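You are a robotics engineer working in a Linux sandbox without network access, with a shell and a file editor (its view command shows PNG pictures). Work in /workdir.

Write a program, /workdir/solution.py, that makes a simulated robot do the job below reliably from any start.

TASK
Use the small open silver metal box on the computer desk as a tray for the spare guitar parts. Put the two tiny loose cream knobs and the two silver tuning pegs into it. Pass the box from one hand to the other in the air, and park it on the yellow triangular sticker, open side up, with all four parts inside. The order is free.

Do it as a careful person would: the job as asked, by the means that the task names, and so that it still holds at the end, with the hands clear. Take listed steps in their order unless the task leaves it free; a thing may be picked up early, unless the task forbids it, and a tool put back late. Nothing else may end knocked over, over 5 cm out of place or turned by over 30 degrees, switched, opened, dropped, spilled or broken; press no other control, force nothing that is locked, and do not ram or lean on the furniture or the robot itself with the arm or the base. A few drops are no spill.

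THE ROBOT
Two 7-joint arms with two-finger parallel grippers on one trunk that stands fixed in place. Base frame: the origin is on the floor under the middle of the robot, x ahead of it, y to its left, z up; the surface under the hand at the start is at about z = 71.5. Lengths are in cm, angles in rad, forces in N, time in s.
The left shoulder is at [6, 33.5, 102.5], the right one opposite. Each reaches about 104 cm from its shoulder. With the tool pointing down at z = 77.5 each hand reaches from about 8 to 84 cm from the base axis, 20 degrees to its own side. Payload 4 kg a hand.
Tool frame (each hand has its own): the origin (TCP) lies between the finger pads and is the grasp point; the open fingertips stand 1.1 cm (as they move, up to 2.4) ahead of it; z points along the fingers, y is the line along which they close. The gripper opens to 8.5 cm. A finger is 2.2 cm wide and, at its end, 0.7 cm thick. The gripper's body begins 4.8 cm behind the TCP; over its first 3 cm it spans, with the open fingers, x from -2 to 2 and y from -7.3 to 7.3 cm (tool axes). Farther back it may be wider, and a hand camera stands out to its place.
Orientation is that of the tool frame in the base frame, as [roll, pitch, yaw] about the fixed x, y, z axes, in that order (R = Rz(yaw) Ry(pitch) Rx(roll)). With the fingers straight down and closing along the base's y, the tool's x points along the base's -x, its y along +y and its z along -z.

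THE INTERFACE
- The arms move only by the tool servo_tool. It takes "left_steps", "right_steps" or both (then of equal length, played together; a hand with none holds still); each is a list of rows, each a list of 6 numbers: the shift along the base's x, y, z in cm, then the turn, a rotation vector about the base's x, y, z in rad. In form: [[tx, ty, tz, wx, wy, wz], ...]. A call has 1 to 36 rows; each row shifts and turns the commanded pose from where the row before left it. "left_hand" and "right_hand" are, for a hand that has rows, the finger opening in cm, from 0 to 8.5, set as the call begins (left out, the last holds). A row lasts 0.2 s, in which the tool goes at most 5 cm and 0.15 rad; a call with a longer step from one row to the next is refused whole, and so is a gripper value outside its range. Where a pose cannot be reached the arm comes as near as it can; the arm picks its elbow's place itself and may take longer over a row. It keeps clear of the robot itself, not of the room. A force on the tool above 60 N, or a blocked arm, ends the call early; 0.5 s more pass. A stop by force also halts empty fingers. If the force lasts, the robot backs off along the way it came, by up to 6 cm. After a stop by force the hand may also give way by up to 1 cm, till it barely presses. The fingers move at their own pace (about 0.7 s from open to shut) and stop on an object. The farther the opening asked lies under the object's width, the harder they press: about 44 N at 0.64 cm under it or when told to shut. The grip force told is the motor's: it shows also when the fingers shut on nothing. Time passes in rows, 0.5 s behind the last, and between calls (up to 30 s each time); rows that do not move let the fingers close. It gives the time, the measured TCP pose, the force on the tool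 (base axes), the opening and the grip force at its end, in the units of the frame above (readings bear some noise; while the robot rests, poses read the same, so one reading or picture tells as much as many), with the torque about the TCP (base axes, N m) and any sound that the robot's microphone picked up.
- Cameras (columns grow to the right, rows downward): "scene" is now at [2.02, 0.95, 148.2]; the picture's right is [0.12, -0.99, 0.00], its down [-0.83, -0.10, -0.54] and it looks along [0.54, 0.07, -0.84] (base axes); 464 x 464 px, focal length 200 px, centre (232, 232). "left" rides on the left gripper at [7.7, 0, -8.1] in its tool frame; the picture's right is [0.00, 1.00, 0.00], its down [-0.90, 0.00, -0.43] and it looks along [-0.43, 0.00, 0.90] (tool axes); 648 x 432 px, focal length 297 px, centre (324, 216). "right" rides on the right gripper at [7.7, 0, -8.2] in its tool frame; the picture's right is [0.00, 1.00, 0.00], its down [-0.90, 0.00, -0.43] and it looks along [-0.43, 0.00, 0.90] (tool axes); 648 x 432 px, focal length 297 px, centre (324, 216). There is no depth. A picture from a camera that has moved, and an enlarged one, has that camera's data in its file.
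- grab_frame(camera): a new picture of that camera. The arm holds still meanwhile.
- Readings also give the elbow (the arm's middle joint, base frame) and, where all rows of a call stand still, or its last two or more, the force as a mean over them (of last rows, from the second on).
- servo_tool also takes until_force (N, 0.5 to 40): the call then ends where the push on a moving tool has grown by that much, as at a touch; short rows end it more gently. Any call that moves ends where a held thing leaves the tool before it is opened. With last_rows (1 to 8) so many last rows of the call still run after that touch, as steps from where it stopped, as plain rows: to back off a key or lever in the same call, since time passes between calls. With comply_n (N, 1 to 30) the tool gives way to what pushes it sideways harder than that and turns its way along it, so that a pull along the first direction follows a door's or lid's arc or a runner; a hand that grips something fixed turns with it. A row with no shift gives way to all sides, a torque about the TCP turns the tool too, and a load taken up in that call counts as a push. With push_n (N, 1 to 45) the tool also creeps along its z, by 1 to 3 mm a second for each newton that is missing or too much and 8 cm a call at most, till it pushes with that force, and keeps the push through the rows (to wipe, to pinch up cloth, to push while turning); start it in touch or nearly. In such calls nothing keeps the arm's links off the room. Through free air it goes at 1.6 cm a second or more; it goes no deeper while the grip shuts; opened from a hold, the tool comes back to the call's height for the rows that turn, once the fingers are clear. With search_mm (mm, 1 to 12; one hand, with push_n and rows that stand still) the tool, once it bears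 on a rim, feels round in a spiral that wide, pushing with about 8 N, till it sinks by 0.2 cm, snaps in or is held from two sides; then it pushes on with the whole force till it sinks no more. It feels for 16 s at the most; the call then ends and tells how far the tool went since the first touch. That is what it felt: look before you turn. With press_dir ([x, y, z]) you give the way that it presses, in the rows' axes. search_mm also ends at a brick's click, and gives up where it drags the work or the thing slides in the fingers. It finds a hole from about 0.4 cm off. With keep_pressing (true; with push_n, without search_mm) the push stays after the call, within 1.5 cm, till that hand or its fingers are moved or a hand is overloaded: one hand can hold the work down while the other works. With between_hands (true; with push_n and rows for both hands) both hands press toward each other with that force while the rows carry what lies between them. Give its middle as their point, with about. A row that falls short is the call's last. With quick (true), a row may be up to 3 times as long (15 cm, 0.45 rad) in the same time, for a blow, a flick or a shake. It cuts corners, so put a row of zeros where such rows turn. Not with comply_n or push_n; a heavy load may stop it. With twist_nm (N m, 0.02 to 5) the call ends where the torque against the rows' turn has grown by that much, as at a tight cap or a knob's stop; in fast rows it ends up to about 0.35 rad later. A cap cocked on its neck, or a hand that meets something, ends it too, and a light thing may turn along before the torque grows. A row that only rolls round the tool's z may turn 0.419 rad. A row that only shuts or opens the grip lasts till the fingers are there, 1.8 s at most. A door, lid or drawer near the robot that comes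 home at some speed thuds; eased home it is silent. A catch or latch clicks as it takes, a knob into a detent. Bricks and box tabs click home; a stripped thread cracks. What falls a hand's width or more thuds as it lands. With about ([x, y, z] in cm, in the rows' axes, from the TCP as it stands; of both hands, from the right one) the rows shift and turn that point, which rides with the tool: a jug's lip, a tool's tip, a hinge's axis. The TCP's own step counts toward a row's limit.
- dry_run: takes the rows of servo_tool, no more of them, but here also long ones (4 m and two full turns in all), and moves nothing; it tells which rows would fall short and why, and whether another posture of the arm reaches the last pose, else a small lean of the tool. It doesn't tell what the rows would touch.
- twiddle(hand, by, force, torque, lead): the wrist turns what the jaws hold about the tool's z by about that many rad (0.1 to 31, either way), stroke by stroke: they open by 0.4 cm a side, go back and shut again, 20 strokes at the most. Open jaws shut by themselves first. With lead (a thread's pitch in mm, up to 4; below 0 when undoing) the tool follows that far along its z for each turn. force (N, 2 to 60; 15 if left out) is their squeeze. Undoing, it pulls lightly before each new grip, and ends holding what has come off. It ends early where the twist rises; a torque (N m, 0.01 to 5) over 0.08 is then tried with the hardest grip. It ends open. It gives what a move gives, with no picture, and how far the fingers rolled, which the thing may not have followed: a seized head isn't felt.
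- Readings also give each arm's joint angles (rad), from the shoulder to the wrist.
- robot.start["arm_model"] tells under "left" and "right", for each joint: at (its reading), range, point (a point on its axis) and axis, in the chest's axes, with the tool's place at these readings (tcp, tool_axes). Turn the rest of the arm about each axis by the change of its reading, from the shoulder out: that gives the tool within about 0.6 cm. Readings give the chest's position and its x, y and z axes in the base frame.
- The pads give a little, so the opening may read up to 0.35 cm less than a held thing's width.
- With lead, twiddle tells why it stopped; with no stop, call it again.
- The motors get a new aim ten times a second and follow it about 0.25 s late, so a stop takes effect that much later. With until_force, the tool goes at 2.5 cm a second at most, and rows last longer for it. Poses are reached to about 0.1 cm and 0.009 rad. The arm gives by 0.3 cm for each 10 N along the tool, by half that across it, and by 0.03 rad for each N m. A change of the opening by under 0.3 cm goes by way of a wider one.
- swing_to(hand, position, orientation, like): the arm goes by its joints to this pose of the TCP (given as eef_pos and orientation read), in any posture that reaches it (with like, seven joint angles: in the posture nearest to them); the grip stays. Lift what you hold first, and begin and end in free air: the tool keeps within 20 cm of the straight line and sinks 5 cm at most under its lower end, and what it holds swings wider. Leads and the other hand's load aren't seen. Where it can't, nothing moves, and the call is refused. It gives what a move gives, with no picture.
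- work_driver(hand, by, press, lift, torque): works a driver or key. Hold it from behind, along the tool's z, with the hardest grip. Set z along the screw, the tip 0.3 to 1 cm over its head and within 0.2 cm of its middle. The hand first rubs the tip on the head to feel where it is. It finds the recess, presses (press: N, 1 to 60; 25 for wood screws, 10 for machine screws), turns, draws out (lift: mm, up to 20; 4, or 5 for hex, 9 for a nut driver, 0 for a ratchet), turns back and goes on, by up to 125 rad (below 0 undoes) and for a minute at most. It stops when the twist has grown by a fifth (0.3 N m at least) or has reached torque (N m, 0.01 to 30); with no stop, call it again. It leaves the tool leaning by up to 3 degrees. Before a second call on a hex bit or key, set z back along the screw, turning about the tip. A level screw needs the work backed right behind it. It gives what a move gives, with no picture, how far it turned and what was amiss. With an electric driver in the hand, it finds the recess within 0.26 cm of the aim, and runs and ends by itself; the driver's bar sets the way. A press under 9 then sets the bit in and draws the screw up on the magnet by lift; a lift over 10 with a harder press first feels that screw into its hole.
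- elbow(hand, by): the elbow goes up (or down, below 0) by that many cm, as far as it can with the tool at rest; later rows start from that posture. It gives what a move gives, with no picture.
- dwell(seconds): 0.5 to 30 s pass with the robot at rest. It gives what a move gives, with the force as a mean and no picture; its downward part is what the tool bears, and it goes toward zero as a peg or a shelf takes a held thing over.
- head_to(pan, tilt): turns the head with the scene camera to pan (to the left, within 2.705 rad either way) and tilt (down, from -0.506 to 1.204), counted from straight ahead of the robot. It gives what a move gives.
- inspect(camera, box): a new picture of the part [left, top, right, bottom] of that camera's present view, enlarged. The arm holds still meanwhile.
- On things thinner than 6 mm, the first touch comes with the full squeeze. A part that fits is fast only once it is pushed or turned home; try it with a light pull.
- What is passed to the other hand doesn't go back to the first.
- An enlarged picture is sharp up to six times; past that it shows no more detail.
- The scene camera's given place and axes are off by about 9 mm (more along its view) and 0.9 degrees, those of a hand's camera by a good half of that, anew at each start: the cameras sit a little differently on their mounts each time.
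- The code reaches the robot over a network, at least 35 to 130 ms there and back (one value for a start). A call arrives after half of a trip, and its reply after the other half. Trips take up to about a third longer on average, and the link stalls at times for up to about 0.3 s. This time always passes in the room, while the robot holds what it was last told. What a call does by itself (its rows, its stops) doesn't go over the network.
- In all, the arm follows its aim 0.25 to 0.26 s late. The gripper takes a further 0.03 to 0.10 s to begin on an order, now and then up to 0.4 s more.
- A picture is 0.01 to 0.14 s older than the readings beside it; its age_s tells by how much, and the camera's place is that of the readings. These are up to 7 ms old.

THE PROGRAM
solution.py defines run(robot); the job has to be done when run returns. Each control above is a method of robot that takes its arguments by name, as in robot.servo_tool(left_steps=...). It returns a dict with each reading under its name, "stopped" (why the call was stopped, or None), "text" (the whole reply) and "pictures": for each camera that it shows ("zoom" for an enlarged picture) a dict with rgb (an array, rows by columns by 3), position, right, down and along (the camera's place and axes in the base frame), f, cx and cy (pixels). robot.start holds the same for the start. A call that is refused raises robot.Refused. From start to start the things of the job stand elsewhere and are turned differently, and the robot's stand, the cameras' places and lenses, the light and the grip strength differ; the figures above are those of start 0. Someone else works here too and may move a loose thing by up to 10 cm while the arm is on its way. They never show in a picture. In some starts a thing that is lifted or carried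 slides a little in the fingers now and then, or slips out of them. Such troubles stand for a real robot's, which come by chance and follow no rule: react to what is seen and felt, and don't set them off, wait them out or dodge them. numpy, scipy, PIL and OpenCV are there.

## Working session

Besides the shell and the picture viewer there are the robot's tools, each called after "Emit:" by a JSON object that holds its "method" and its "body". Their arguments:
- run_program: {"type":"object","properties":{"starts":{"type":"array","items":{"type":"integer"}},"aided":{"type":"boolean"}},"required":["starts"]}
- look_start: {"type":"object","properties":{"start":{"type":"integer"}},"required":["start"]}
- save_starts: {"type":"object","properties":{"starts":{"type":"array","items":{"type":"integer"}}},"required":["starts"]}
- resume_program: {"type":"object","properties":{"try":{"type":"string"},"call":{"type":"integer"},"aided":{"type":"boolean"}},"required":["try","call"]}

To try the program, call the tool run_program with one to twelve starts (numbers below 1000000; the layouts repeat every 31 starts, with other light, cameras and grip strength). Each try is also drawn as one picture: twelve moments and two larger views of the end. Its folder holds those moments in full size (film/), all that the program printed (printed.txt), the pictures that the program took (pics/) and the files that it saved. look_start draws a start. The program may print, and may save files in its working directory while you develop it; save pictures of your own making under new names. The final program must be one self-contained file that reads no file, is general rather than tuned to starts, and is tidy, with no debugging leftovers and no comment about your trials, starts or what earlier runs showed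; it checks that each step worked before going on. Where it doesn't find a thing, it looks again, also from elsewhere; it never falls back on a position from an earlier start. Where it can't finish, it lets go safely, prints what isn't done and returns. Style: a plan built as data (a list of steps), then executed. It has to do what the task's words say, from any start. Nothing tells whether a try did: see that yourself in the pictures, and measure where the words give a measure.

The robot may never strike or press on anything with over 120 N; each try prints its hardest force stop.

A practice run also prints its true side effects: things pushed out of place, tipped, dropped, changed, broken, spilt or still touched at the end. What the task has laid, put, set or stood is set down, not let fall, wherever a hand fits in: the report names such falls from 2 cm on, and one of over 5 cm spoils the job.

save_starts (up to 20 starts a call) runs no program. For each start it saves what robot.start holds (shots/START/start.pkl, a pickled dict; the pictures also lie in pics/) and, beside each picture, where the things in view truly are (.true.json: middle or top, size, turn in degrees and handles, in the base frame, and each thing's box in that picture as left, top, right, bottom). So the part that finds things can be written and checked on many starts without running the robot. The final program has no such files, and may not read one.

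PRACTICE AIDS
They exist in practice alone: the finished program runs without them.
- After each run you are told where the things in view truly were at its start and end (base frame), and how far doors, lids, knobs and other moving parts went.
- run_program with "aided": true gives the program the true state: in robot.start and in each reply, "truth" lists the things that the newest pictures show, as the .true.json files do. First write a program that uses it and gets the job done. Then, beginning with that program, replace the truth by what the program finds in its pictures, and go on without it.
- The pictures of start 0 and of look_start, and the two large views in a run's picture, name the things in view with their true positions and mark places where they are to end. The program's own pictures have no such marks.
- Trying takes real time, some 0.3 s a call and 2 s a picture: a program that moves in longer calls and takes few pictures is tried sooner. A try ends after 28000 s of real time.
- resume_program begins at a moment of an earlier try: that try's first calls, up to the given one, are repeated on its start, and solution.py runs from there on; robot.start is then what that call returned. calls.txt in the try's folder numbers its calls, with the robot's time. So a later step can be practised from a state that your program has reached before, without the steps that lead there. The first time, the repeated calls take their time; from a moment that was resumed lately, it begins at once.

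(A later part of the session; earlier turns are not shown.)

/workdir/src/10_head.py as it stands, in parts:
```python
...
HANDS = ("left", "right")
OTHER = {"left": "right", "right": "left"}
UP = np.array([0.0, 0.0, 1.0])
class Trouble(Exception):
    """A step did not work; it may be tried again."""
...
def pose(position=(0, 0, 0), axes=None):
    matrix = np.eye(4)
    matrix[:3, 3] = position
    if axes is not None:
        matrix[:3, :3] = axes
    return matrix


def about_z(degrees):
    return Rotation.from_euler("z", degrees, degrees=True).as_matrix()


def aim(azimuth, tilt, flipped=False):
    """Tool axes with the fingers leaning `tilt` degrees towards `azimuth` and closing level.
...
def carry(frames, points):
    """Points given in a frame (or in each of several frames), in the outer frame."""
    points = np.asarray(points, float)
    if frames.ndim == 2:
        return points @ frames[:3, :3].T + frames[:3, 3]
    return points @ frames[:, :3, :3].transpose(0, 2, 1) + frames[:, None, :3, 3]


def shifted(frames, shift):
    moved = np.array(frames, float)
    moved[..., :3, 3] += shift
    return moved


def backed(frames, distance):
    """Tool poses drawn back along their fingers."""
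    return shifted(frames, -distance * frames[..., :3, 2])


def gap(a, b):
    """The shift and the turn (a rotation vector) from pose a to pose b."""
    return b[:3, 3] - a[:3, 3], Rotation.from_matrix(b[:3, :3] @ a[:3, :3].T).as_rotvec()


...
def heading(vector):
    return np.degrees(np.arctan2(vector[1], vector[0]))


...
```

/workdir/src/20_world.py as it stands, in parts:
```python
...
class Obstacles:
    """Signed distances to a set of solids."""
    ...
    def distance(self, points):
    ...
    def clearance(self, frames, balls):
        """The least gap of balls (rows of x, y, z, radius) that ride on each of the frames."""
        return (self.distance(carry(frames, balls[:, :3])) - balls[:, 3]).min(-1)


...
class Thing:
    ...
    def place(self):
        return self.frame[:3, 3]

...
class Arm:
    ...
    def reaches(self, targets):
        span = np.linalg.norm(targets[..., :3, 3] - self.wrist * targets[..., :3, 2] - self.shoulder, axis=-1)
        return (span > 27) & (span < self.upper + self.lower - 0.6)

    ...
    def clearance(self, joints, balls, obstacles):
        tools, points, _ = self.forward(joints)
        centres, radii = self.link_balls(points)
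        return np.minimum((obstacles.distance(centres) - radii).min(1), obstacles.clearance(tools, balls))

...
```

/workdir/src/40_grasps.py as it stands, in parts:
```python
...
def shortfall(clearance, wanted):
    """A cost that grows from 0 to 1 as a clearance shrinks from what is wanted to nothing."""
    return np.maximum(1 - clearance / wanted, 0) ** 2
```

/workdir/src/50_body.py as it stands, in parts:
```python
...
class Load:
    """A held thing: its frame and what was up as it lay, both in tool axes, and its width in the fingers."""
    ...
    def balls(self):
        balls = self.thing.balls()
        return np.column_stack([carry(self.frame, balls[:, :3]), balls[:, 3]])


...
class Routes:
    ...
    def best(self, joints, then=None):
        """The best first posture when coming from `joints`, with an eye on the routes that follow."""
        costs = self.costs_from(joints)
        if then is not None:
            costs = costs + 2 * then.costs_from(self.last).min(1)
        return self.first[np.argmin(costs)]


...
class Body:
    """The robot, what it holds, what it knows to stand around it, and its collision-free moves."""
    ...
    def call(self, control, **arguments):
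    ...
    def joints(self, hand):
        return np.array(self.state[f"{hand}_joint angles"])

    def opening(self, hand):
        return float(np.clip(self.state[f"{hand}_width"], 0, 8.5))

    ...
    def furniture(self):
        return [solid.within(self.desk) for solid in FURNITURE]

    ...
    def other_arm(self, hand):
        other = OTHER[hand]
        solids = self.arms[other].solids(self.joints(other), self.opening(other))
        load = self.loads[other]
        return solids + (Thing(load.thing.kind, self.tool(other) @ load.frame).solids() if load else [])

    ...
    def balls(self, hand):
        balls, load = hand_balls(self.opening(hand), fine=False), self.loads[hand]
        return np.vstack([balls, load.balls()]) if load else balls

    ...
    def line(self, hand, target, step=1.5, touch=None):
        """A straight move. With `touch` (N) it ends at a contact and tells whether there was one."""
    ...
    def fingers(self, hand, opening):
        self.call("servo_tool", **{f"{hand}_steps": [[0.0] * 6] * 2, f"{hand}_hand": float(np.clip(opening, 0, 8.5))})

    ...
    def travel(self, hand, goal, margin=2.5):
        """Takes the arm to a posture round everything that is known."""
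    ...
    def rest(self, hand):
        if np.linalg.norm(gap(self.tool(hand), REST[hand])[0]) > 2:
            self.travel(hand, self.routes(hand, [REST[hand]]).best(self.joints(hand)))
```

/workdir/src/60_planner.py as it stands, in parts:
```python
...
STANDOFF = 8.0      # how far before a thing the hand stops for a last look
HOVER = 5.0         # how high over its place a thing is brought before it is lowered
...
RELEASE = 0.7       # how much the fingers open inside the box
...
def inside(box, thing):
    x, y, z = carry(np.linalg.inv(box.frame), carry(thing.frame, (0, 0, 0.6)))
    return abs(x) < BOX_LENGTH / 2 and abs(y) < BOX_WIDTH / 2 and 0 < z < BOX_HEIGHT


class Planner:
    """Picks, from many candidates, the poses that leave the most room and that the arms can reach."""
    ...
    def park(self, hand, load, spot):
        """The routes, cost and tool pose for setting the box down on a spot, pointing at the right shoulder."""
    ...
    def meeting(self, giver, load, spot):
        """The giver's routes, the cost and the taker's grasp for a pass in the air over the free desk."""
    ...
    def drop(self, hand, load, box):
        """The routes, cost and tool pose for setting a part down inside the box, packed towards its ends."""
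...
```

```bash
cd /workdir/src && cat > 80_job.py <<'E'
# ---------------------------------------------------------------- the job

class Job:
    """The steps of the plan. Each one checks its result and can be begun again after trouble."""

    def __init__(self, robot):
        self.body = Body(robot)
        self.planner = Planner(self.body)
        self.eyes = Eyes(self.body)
        self.passed = False

    @property
    def box(self):
        return next(thing for thing in self.body.things if thing.kind == "box")

    def holder(self, kind):
        return next((hand for hand, load in self.body.loads.items() if load and load.thing.kind == kind), None)

    def stowed(self, kind):
        return [thing for thing in self.body.things if thing.kind == kind and inside(self.box, thing)]

    # Parts of steps.

    def close_on(self, hand, thing, tool, grip):
        """Moves in from the standoff, shuts the fingers and checks that they hold the thing."""
        body = self.body
        body.line(hand, backed(tool, STANDOFF / 2))
        blocked = body.line(hand, tool, step=0.5, touch=6) and np.linalg.norm(gap(body.tool(hand), tool)[0]) > 0.4
        if not blocked:
            body.fingers(hand, 0)
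        width = body.opening(hand)
        if blocked or not grip.width - 0.5 < width < grip.width + 0.7:
            body.fingers(hand, grip.opening)
            body.line(hand, backed(body.tool(hand), STANDOFF))
            raise Trouble(f"the {hand} hand " + ("was blocked" if blocked else f"shut to {width:.2f} cm")
                          + f" at the {thing.kind}")
        body.loads[hand] = Load.taken(thing, tool, grip)
        body.loads[hand].width = width

    def take(self, thing, hands, sequel):
        """Picks a thing up, after a last look at it from close by. Tells which hand holds it."""
        body = self.body
        for _ in range(4):
            pick = self.planner.pick(thing, hands, sequel)
            hand, grip, before = pick.hand, pick.grasp.grip, thing.frame
            body.rest(OTHER[hand])
            body.fingers(hand, grip.opening)
            body.travel(hand, pick.posture)
            if not self.eyes.check(hand, thing):
                raise Trouble(f"the {thing.kind} is no longer where it was seen")
            if grip.axis is None:
                tool = shifted(pick.grasp.tool, carry(thing.frame, grip.point) - carry(before, grip.point))
            else:
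                tool = thing.frame @ np.linalg.inv(before) @ pick.grasp.tool
            shift, turn = gap(pick.grasp.tool, tool)
            if np.linalg.norm(shift) < 0.5 and np.linalg.norm(turn) < 0.1:
                self.close_on(hand, thing, tool, grip)
                for shift in pick.lift:
                    body.line(hand, shifted(tool, shift), step=0.8)
                return hand
        raise Trouble(f"the {thing.kind} does not stay in place")

    def let_go(self, hand, opening):
        body, load = self.body, self.body.loads[hand]
        load.thing.frame = body.tool(hand) @ load.frame
        body.loads[hand] = None
        body.fingers(hand, opening)

    # Steps.

    def look_around(self):
        self.eyes.survey()

    def pass_box(self):
        body, planner, spot = self.body, self.planner, self.eyes.sticker
        giver = self.holder("box") or self.take(
            self.eyes.find("box"), ["right"], lambda hand, load: planner.meeting(hand, load, spot))
        taker, load = OTHER[giver], body.loads[giver]
        self.eyes.check_load(giver, giver)
        routes, _, take = planner.meeting(giver, load, spot)
        if take is None:
            raise Trouble("no place to pass the box")
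        body.travel(giver, routes.best(body.joints(giver)))
        tool = body.tool(giver) @ load.frame @ take.tool
        routes = body.routes(taker, [backed(tool, STANDOFF), tool], body.other_arm(taker))
        if not len(routes):
            raise Trouble("the box is out of the other hand's reach")
        body.fingers(taker, take.grip.opening)
        taken = Load(load.thing, np.linalg.inv(take.tool), UP, take.grip, take.grip.width)
        body.travel(taker, routes.best(body.joints(taker), planner.park(taker, taken, spot)[0] or None))
        self.eyes.check_load(taker, giver)
        load.thing.frame = body.tool(giver) @ load.frame
        self.close_on(taker, load.thing, load.thing.frame @ take.tool, take.grip)
        self.let_go(giver, load.grip.opening)
        self.passed = True
        body.line(giver, backed(body.tool(giver), STANDOFF))

    def park_box(self):
        body, planner, spot = self.body, self.planner, self.eyes.sticker
        hand = self.holder("box") or self.take(
            self.eyes.find("box"), ["left"], lambda hand, load: planner.park(hand, load, spot))
        load = body.loads[hand]
        self.eyes.check_load(hand, hand)
        routes, _, tool = planner.park(hand, load, spot)
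        if tool is None:
            raise Trouble("no room for the box on the sticker")
        body.rest(OTHER[hand])
        body.travel(hand, routes.best(body.joints(hand)))
        body.line(hand, shifted(tool, 1.5 * UP))
        body.line(hand, shifted(tool, -0.6 * UP), step=0.2, touch=4)
        self.let_go(hand, load.grip.opening)
        load.thing.frame = tool @ load.frame
        body.line(hand, backed(body.tool(hand), STANDOFF))
        if not self.eyes.check(hand, load.thing) or np.linalg.norm(load.thing.place - spot) > 1.5:
            raise Trouble("the box does not stand on the sticker")

    def stow(self, kind, count):
        """Puts parts of a kind into the box till it holds `count` of them."""
        body, planner, box = self.body, self.planner, self.box
        while len(self.stowed(kind)) < count or self.holder(kind):
            hand = self.holder(kind) or self.take(
                self.eyes.find(kind), HANDS, lambda hand, load: planner.drop(hand, load, box))
            load = body.loads[hand]
            routes, _, tool = planner.drop(hand, load, box)
            if tool is None:
                raise Trouble(f"no room for the {kind} in the box")
            body.travel(hand, routes.best(body.joints(hand)))
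            self.eyes.check(hand, box)
            body.line(hand, tool, step=0.5, touch=4)
            self.let_go(hand, load.width + RELEASE)
            body.line(hand, shifted(tool, HOVER * UP), step=0.8)
            self.eyes.check(hand, load.thing)

    def clear_hands(self):
        for hand in HANDS:
            self.body.rest(hand)


PLAN = [
    ("find the desk and the things on it", Job.look_around, ()),
    ("pass the box from the right hand to the left", Job.pass_box, ()),
    ("park the box on the sticker", Job.park_box, ()),
    ("put the first knob into the box", Job.stow, ("knob", 1)),
    ("put the second knob into the box", Job.stow, ("knob", 2)),
    ("put the first peg into the box", Job.stow, ("peg", 1)),
    ("put the second peg into the box", Job.stow, ("peg", 2)),
    ("take the hands away", Job.clear_hands, ()),
]
ATTEMPTS = 4


def run(robot):
    job = Job(robot)
    for name, step, arguments in PLAN:
        for _ in range(ATTEMPTS):
            try:
                step(job, *arguments)
                print("done:", name)
                break
            except Trouble as trouble:
                print(f"trouble ({name}): {trouble}")
        else:
            print("not done:", name)
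            return
E
cat > 65_look.py <<'E'
# ---------------------------------------------------------------- where to look from

CAMERA = pose((7.7, 0, -8.1), np.array([(0, 1, 0), (-0.903, 0, -0.43), (-0.43, 0, 0.903)]).T)

# Looks at the front strip of the desk: target (desk frame), azimuth, tilt and distance.
SURVEY = {
    "right": [((8, -62, 0), 0, 0, 34), ((8, -55, 0), 35, 10, 28), ((8, -44, 0), 0, 25, 28), ((8, -50, 0), -30, 5, 26)],
    "left": [((9, -14, 0), 0, -15, 30), ((8, -18, 0), 30, 5, 26), ((8, -32, 0), -10, 25, 28), ((8, -25, 0), -35, 5, 28)],
}


def viewpoint(body, hand, target, azimuth, tilt, distance):
    """A posture that points the hand's camera at a target with nothing between, about as wished."""
    options = list(itertools.product((0, -15, 15, -30, 30, -50, 50, -75, 75), (0, -12, 12, 25, 40), (0, 4, 9, 16)))
    costs = np.array([abs(a) / 15 + abs(t) / 12 + d / 5 for a, t, d in options])
    tools = []
    for a, t, d in options:
        axes = aim(azimuth + a, tilt + t)
        tools.append(pose(target - axes @ (CAMERA[:3, 3] + (distance + d) * CAMERA[:3, 2]), axes))
    tools, obstacles = np.array(tools), body.obstacles(hand)
    eyes = carry(tools, [CAMERA[:3, 3]])
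    sight = Obstacles(body.furniture()[1:]).distance(eyes + np.linspace(0, 0.85, 20)[:, None] * (target - eyes))
    costs += 8 * shortfall(np.maximum(sight.min(1), -0.5), 2.0)
    usable = (obstacles.clearance(tools, body.balls(hand)) > 2) & body.arms[hand].reaches(tools)
    for i in np.argsort(costs):
        routes = body.routes(hand, [tools[i]], body.other_arm(hand)) if usable[i] else ()
        if len(routes) and routes.cost.min() < 3:
            return routes.best(body.joints(hand))
    return None


E
cd ../dev && cat > aided_eyes.py <<'E'
import pickle, time as _time
LOG=[]
NAMES={'open pedal shell':'box','spare guitar knob':'knob','spare tuning peg':'peg'}
def true_things(truth):
    out=[]
    for t in truth:
        k=NAMES.get(t['name'])
        if k: out.append(Thing(k,pose((*t['centre'][:2],t['foot_top_z'][0]),about_z(t['yaw']+(90 if k=='box' else 0))))); out[-1].tilt=t['tilt']
    return out
class Eyes:
    def __init__(s,body): s.body=body; s.truth=body.robot.start['truth']
    def snap(s,hand,tag,target=None,size=8):
        b=s.body
        if target is None: o=b.call('grab_frame',camera=hand); p=o['pictures'][hand]
        else:
            c=carry(np.linalg.inv(b.tool(hand)@CAMERA),target); u,v=c[:2]/c[2]*297+(324,216); r=np.clip(297*size/c[2],54,324)
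            u=np.clip(u,r,648-r); v=np.clip(v,r/1.5,432-r/1.5)
            o=b.call('inspect',camera=hand,box=[int(u-r),int(v-r/1.5),int(u+r),int(v+r/1.5)]); p=o['pictures']['zoom']
        s.truth=o['truth']
        LOG.append(dict(tag=tag,cam=hand,pic=p,truth=o['truth'],desk=b.desk,st={k:v for k,v in b.state.items() if k not in('pictures','text','truth')}))
        return true_things(o['truth'])
    def look(s,hand,target,az,tilt,d,tag):
        b=s.body; q=viewpoint(b,hand,carry(b.desk,target),az,tilt,d)
        if q is None: print('no view',hand,target); return []
        b.travel(hand,q); return s.snap(hand,tag)
    def merge(s,seen):
        b=s.body; held=[l.thing for l in b.loads.values() if l]
        for t in seen:
            same=[x for x in b.things if x.kind==t.kind and x not in held]
            near=[x for x in same if np.linalg.norm(x.place-t.place)<.8]
            if near: near[0].frame=t.frame
            elif len(same)<(1 if t.kind=='box' else 2): b.things.append(t)
            else:
                free=[x for x in same if not any(u.kind==x.kind and np.linalg.norm(x.place-u.place)<.8 for u in seen)]
                if free: x=min(free,key=lambda x:np.linalg.norm(x.place-t.place)); print('  moved',t.kind,x.place,t.place,t.tilt); x.frame=t.frame
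    def survey(s):
        b=s.body; m=[t for t in s.truth if t['name']=='wireless microphone'][0]['centre']; b.desk=pose((m[0]-8.2,m[1]+40.4,71.5))
        for h in HANDS: b.line(h,shifted(b.tool(h),UP*(114-b.tool(h)[2,3])),step=3)
        for h in HANDS: s.snap(h,'up')
        for h in HANDS:
            b.rest(OTHER[h])
            for v in SURVEY[h]:
                s.merge(s.look(h,*v,'survey'))
                for t in s.truth:
                    if t['name']=='triangle sticker': s.sticker=np.array([*t['centre'][:2],71.5])-1.5*about_z(t['yaw'])[:,1]
    def find(s,kind):
        b=s.body; box=[t for t in b.things if t.kind=='box'][0]
        if kind=='knob':
            b.rest('left'); b.fingers('right',8.5)
            s.merge(s.look('right',(29,-73,10),-30,15,22,'riser')); s.merge(s.snap('right','riserzoom',carry(b.desk,(29,-73,10)),12))
        if getattr(s,'lost',False):
            s.lost=False
            for h in HANDS: b.rest(OTHER[h]); s.merge(s.look(h,*SURVEY[h][0],'again'))
        c=[t for t in b.things if t.kind==kind and(kind=='box' or not inside(box,t))]
        if not c: raise Trouble('not found')
        return max(c,key=lambda t:t.place[1])
    def check(s,hand,thing):
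        seen=s.snap(hand,'check '+thing.kind,None if thing.kind=='box' else carry(thing.frame,(0,0,1)),6)
        c=[t for t in seen if t.kind==thing.kind]
        if c:
            t=min(c,key=lambda t:np.linalg.norm(t.place-thing.place)); d=np.linalg.inv(thing.frame)@t.frame
            print('  check',thing.kind,'off',d[:3,3],round(heading(d[:3,0])),'tilt',t.tilt)
            if np.linalg.norm(d[:3,3])<1.3:
                thing.frame=t.frame@pose(axes=about_z(180 if thing.kind=='box' and d[0,0]<0 else 0)); return True
        s.merge(s.snap(hand,'lost')); s.lost=True; return False
    def check_load(s,viewer,holder):
        b=s.body; c=[t for t in s.snap(viewer,'load') if t.kind=='box']
        if c: d=np.linalg.inv(b.tool(holder)@b.loads[holder].frame)@c[0].frame; print('  load off',d[:3,3],round(heading(d[:3,0])),c[0].tilt)
E
cat > trace.py <<'E'
np.set_printoptions(precision=2,suppress=True,linewidth=170)
_call=Body.call; _n=[0]
def _traced(self,control,**k):
    _n[0]+=1; r=_call(self,control,**k)
    if 'left_eef_pos' in r:
        h=k.get('hand') or('left' if 'left_steps' in k else 'right'); T=self.tool(h)
        extra=f"qerr {np.abs(self.joints(h)-k['like']).max():.2f}" if 'like' in k else ''
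        snd=[v for kk,v in r.items() if 'sound' in kk or 'heard' in kk]
        print(f"    #{_n[0]} t{r['time_s']} {control[:5]} {h[0]} {T[:3,3]} az{heading(T[:3,2]):.0f} t{np.degrees(np.arccos(-T[2,2])):.0f} w{r[h+'_width']} F{np.linalg.norm(r[h+'_contact_force']):.1f} {extra} {snd or ''} {'STOP '+str(r['stopped']) if r['stopped'] else ''}")
    return r
Body.call=_traced
_run=run
def run(robot):
    try: _run(robot)
    finally:
        for l in LOG: l['pic']=dict(l['pic'],rgb=cv2.imencode('.png',l['pic']['rgb'])[1])
        pickle.dump(LOG,open('log.pkl','wb'))
E
cat > mk_aided.sh <<'E'
cd /workdir; cat src/10_head.py src/20_world.py src/40_grasps.py src/50_body.py src/60_planner.py src/65_look.py dev/aided_eyes.py src/80_job.py dev/trace.py > solution.py; python3 -m py_compile solution.py
E
sh mk_aided.sh
```

```text
(no output)
```

Emit:
{"method": "run_program", "body": {"starts": [0], "aided": true}}

```text
start 0: the program ran to its end; ended at 255 s after 123 calls; force stops 0; side effects: amp knob was dropped, not set down; picture: runs/005_start0/film.png
truly, at the start (base frame, cm): spare guitar knob middle [70.3, -34.4, 82.3], turned -90.0 degrees; open pedal shell middle [46.0, 9.5, 73.3], turned -38.0 degrees; spare guitar knob middle [69.8, -36.1, 82.3], turned -90.0 degrees; spare tuning peg middle [45.1, 19.9, 73.0], turned -38.0 degrees; spare tuning peg middle [50.0, -9.1, 73.0], turned 115.0 degrees; triangle sticker middle [47.9, 33.6, 71.5], turned -168.0 degrees; microphone boom middle [49.1, -23.3, 95.0], turned to -0.0 degrees (shut 0.0, open 40.0); wireless microphone middle [48.2, -0.4, 91.1], turned -90.0 degrees; space key middle [61.4, 14.5, 73.5], slid to -0.0 (shut 0.0, open 0.3); second alt key middle [61.6, 7.7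, 73.5], slid to -0.0 (shut 0.0, open 0.3); alt key middle [61.1, 21.3, 73.6], slid to -0.0 (shut 0.0, open 0.3); microphone stand middle [48.0, -39.7, 88.7], turned -90.0 degrees; letter b key middle [63.2, 14.8, 73.7], slid to -0.0 (shut 0.0, open 0.3); square monitor screen middle [76.4, -32.3, 100.8], turned to -0.1 degrees (shut -2.0, open 15.0); letter n key middle [63.2, 13.0, 73.7], slid to -0.0 (shut 0.0, open 0.3); letter v key middle [63.1, 16.6, 73.7], slid to -0.0 (shut 0.0, open 0.3)
truly, at the end (base frame, cm): open pedal shell middle [47.6, 35.1, 73.4], turned -31.0 degrees; spare guitar knob middle [86.7, -7.6, 72.1], turned -75.0 degrees; spare tuning peg middle [45.1, 19.9, 73.0], turned -38.0 degrees; spare tuning peg middle [50.0, -9.1, 73.0], turned 115.0 degrees; triangle sticker middle [47.9, 33.6, 71.5], turned -168.0 degrees; pen cap middle [68.7, -31.8, 80.4], turned -36.0 degrees; square monitor power button middle [66.4, -43.4, 87.1], slid to -0.0 (shut 0.0, open 0.2); square monitor screen middle [76.4, -32.3, 100.8], turned to -0.1 degrees (shut -2.0, open 15.0); ballpoint pen middle [71.5, -28.0, 80.4], turned -36.0 degrees; guitar pick middle [64.7, -23.0, 80.1], turned 10.0 degrees; guitar pick middle [63.5, -39.8, 80.1], turned -20.0 degrees; guitar pick middle [67.1, -20.1, 80.1], turned -70.0 degrees; square monitor middle [78.7, -34.3, 88.5], turned -126.0 degrees; microphone boom middle [49.1, -23.3, 95.0], turned to -0.0 degrees (shut 0.0, open 40.0); headphones middle [80.2, -27.2, 108.7], turned -126.0 degrees; small glass middle [71.9, -47.3, 82.6], turned -90.0 degrees
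truly, parts that move: microphone boom turns from 0 (shut) to 40 (open) degrees: -0 at the start, -0 to -0 on the way, -0 at the end; space key slides from 0 (shut) to 3 (open) mm: -0 at the start, -0 to -0 on the way, -0 at the end; second alt key slides from 0 (shut) to 3 (open) mm: -0 at the start, -0 to -0 on the way, -0 at the end; alt key slides from 0 (shut) to 3 (open) mm: -0 at the start, -0 to -0 on the way, -0 at the end; letter b key slides from 0 (shut) to 3 (open) mm: -0 at the start, -0 to -0 on the way, -0 at the end; square monitor screen turns from -2 (shut) to 15 (open) degrees: -0.1 at the start, -0.1 to -0.1 on the way, -0.1 at the end; letter n key slides from 0 (shut) to 3 (open) mm: -0 at the start, -0 to -0 on the way, -0 at the end; letter v key slides from 0 (shut) to 3 (open) mm: -0 at the start, -0 to -0 on the way, -0 at the end
.99 F0.9 qerr 0.01  
    #88 t199.1 swing r [70.56  5.33 83.78] az-8 t36 w0.99 F0.7 qerr 0.01  
    #89 t202.9 swing r [51.75 35.06 80.18] az54 t39 w0.99 F0.9 qerr 0.03  
    #90 t203.9 swing r [49.04 37.42 80.22] az59 t40 w0.99 F1.1 qerr 0.01  
  check box off [-0.  0.  0.] 0 tilt 0
    #92 t207.6 servo r [49.03 37.47 75.25] az59 t40 w0.99 F3.5   
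    #93 t209.5 servo r [49.03 37.43 75.1 ] az59 t40 w1.66 F0.7   
    #94 t211.6 servo r [48.97 37.43 80.25] az59 t40 w1.66 F0.6   
  check knob off [-0.01 -0.02 -0.1 ] 3 tilt 0
done: put the first knob into the box
    #96 t213.3 servo r [49.   37.4  80.24] az59 t40 w8.53 F0.4   
    #97 t216.3 swing r [69.25  5.79 86.97] az15 t31 w8.53 F2.2 qerr 0.02  
    #98 t219.1 swing r [ 66.16 -25.71  93.59] az-21 t19 w8.53 F0.7 qerr 0.01  
    #99 t220.2 swing r [ 64.96 -30.62  92.42] az-30 t15 w8.53 F1.5 qerr 0.00  
    #102 t226.0 servo r [ 64.96 -30.57  92.41] az-30 t15 w3.0 F0.5   
    #103 t229.3 swing r [ 65.76 -32.73  91.08] az-40 t35 w3.0 F0.5 qerr 0.02  
  check knob off [0. 0. 0.] 0 tilt 0
    #105 t230.6 servo r [ 67.49 -34.21  87.82] az-40 t35 w3.0 F0.6   
    #106 t232.9 servo r [ 69.23 -35.58  84.55] az-40 t35 w3.0 F0.7   
    #107 t234.3 servo r [ 69.22 -35.57  84.55] az-40 t35 w1.03 F1.0   
    #108 t235.3 servo r [ 69.2  -35.68  85.56] az-40 t35 w1.03 F0.9   
    #109 t236.7 servo r [ 67.76 -34.31  88.01] az-40 t35 w1.03 F0.9   
    #110 t239.1 swing r [ 70.97 -21.18  89.93] az-17 t36 w1.03 F0.9 qerr 0.03  
    #111 t240.7 swing r [70.58  8.07 93.72] az18 t41 w0.0 F1.9 qerr 0.06 ['thud'] STOP stopped (right hand): the held thing left the tool; the commanded pose is now the measured one
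trouble (put the second knob into the box): the knob slipped out of the right hand
    #112 t242.6 servo r [70.59  7.76 93.79] az17 t41 w8.53 F1.0   
    #113 t245.7 swing r [ 67.02 -23.55  93.84] az-22 t20 w8.53 F0.7 qerr 0.05  
    #114 t246.6 swing r [ 66.35 -25.48  93.63] az-23 t19 w8.53 F0.1 qerr 0.03  
    #115 t247.8 swing r [ 64.88 -30.59  92.42] az-30 t15 w8.53 F0.3 qerr 0.01  
  moved knob [ 69.8 -36.1  81.4] [86.7 -7.6 71. ] 100
trouble (put the second knob into the box): no way to take the knob
    #118 t250.9 servo r [ 64.9  -30.57  92.44] az-30 t15 w8.53 F0.4   
trouble (put the second knob into the box): no way to take the knob
    #121 t254.2 servo r [ 64.9  -30.57  92.45] az-30 t15 w8.53 F0.8   
trouble (put the second knob into the box): no way to take the knob
not done: put the second knob into the box
```

```bash
cd /workdir; sed -n '28,100p' runs/005_start0/printed.txt | cut -c1-150
```

```text
    #37 t94.2 swing r [50.25 38.9  97.87] az83 t62 w8.51 F1.0 qerr 0.00  
    #38 t98.5 swing r [49.54 13.96 82.4 ] az-127 t10 w8.51 F0.4 qerr 0.02  
  check box off [ 0. -0.  0.] 0 tilt 0
    #40 t99.9 servo r [49.04 13.45 78.44] az-127 t10 w8.51 F0.7   
    #41 t102.1 servo r [48.65 12.91 74.5 ] az-130 t10 w8.51 F0.7   
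    #42 t103.6 servo r [48.63 12.93 74.51] az-130 t10 w6.59 F1.9   
    #43 t105.4 servo r [48.68 12.86 79.1 ] az-127 t10 w6.59 F2.6   
  load off [-0.07  0.   -0.09] 1 0
    #45 t109.3 swing r [48.2  13.05 80.39] az-108 t5 w6.59 F2.0 qerr 0.01  
    #46 t111.6 swing r [47.35 13.47 81.38] az-47 t3 w6.59 F1.9 qerr 0.01  
    #47 t115.9 swing r [43.95 14.89 82.5 ] az46 t10 w6.59 F1.8 qerr 0.03  
    #48 t116.9 servo l [ 23.99  47.   111.93] az-17 t0 w8.51 F1.0   
    #49 t123.0 swing l [ 39.29  34.92 103.14] az-128 t30 w8.51 F1.3 qerr 0.04  
    #50 t129.0 swing l [52.88 23.85 89.66] az-135 t28 w8.51 F1.4 qerr 0.02  
  load off [-0.05 -0.03 -0.91] 0 5
    #52 t130.5 servo l [51.6  22.49 86.14] az-135 t28 w8.51 F1.0   
    #53 t132.7 servo l [50.23 21.3  82.74] az-135 t28 w8.51 F0.5   
    #54 t134.1 servo l [50.26 21.29 82.75] az-135 t28 w6.61 F1.3   
    #55 t135.5 servo r [43.95 14.91 82.54] az46 t10 w8.52 F1.0   
    #56 t137.3 servo r [43.01 13.99 90.28] az46 t10 w8.52 F0.8   
done: pass the box from the right hand to the left
  load off [ 0.03  0.01 -0.89] 0 4
    #58 t139.5 swing r [40.06 11.27 99.09] az8 t16 w8.52 F0.8 qerr 0.01  
    #59 t140.4 swing r [ 39.91  10.64 100.07] az5 t17 w8.52 F0.9 qerr 0.03  
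    #60 t142.9 swing r [ 40.13 -21.33 119.13] az-34 t30 w8.52 F0.7 qerr 0.09  
    #61 t145.4 swing r [ 24.01 -46.99 114.  ] az50 t0 w8.52 F0.5 qerr 0.02  
    #62 t147.7 swing l [46.69 24.92 80.74] az-163 t21 w6.61 F1.3 qerr 0.02  
    #63 t148.6 swing l [46.24 25.54 80.55] az-168 t20 w6.61 F1.2 qerr 0.02  
    #64 t153.2 swing l [45.22 31.15 79.62] az59 t28 w6.61 F0.8 qerr 0.01  
    #65 t154.4 servo l [45.24 31.16 76.22] az59 t28 w6.61 F0.7   
    #66 t156.0 servo l [45.18 31.1  75.62] az59 t28 w6.61 F0.7   STOP stopped in row 5 (left hand): the force on the tool changed by as much as was as
    #67 t157.2 servo l [45.17 31.1  75.62] az58 t28 w8.55 F0.6   
    #68 t159.1 servo l [43.13 27.85 82.77] az58 t28 w8.55 F1.1   
  check box off [0.03 0.01 0.1 ] 0 tilt 0
done: park the box on the sticker
    #70 t164.3 swing l [33.65 48.67 98.87] az113 t32 w8.55 F1.1 qerr 0.01  
    #71 t169.4 swing l [ 23.98  47.01 112.04] az142 t0 w8.55 F0.9 qerr 0.03  
    #72 t170.4 servo r [ 24.01 -46.99 113.99] az28 t0 w8.52 F0.4   
    #73 t173.0 swing r [ 43.98 -33.52 114.25] az-37 t15 w8.52 F1.3 qerr 0.01  
    #74 t175.5 swing r [ 64.93 -30.65  92.33] az-29 t15 w8.52 F0.5 qerr 0.05  
    #77 t180.6 servo r [ 64.88 -30.66  92.42] az-29 t15 w3.0 F0.8   
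    #78 t183.1 swing r [ 65.34 -30.28  89.8 ] az-64 t22 w3.0 F0.2 qerr 0.03  
    #79 t186.4 swing r [ 67.79 -27.4   89.73] az-70 t48 w3.0 F0.3 qerr 0.01  
  check knob off [0. 0. 0.] 0 tilt 0
    #81 t187.8 servo r [ 68.74 -30.15  86.99] az-70 t48 w3.0 F0.3   
    #82 t190.1 servo r [ 69.7  -32.99  84.4 ] az-70 t48 w3.0 F1.2   
    #83 t191.5 servo r [ 69.7  -33.01  84.38] az-70 t48 w0.99 F0.5   
    #84 t192.5 servo r [ 69.77 -32.89  85.41] az-70 t48 w0.99 F0.6   
    #85 t193.9 servo r [ 69.14 -31.11  87.93] az-70 t48 w0.99 F1.2   
    #86 t195.9 swing r [ 72.32 -12.12  85.38] az-41 t40 w0.99 F1.3 qerr 0.01  
    #87 t197.9 swing r [71.02  2.17 84.8 ] az-16 t37 w0.99 F0.9 qerr 0.01  
    #88 t199.1 swing r [70.56  5.33 83.78] az-8 t36 w0.99 F0.7 qerr 0.01  
    #89 t202.9 swing r [51.75 35.06 80.18] az54 t39 w0.99 F0.9 qerr 0.03  
    #90 t203.9 swing r [49.04 37.42 80.22] az59 t40 w0.99 F1.1 qerr 0.01  
  check box off [-0.  0.  0.] 0 tilt 0
    #92 t207.6 servo r [49.03 37.47 75.25] az59 t40 w0.99 F3.5   
    #93 t209.5 servo r [49.03 37.43 75.1 ] az59 t40 w1.66 F0.7   
    #94 t211.6 servo r [48.97 37.43 80.25] az59 t40 w1.66 F0.6   
  check knob off [-0.01 -0.02 -0.1 ] 3 tilt 0
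done: put the first knob into the box
    #96 t213.3 servo r [49.   37.4  80.24] az59 t40 w8.53 F0.4   
    #97 t216.3 swing r [69.25  5.79 86.97] az15 t31 w8.53 F2.2 qerr 0.02  
    #98 t219.1 swing r [ 66.16 -25.71  93.59] az-21 t19 w8.53 F0.7 qerr 0.01  
    #99 t220.2 swing r [ 64.96 -30.62  92.42] az-30 t15 w8.53 F1.5 qerr 0.00  
    #102 t226.0 servo r [ 64.96 -30.57  92.41] az-30 t15 w3.0 F0.5   
    #103 t229.3 swing r [ 65.76 -32.73  91.08] az-40 t35 w3.0 F0.5 qerr 0.02  
  check knob off [0. 0. 0.] 0 tilt 0
    #105 t230.6 servo r [ 67.49 -34.21  87.82] az-40 t35 w3.0 F0.6   
    #106 t232.9 servo r [ 69.23 -35.58  84.55] az-40 t35 w3.0 F0.7   
    #107 t234.3 servo r [ 69.22 -35.57  84.55] az-40 t35 w1.03 F1.0   
    #108 t235.3 servo r [ 69.2  -35.68  85.56] az-40 t35 w1.03 F0.9   
    #109 t236.7 servo r [ 67.76 -34.31  88.01] az-40 t35 w1.03 F0.9   
    #110 t239.1 swing r [ 70.97 -21.18  89.93] az-17 t36 w1.03 F0.9 qerr 0.03  
```

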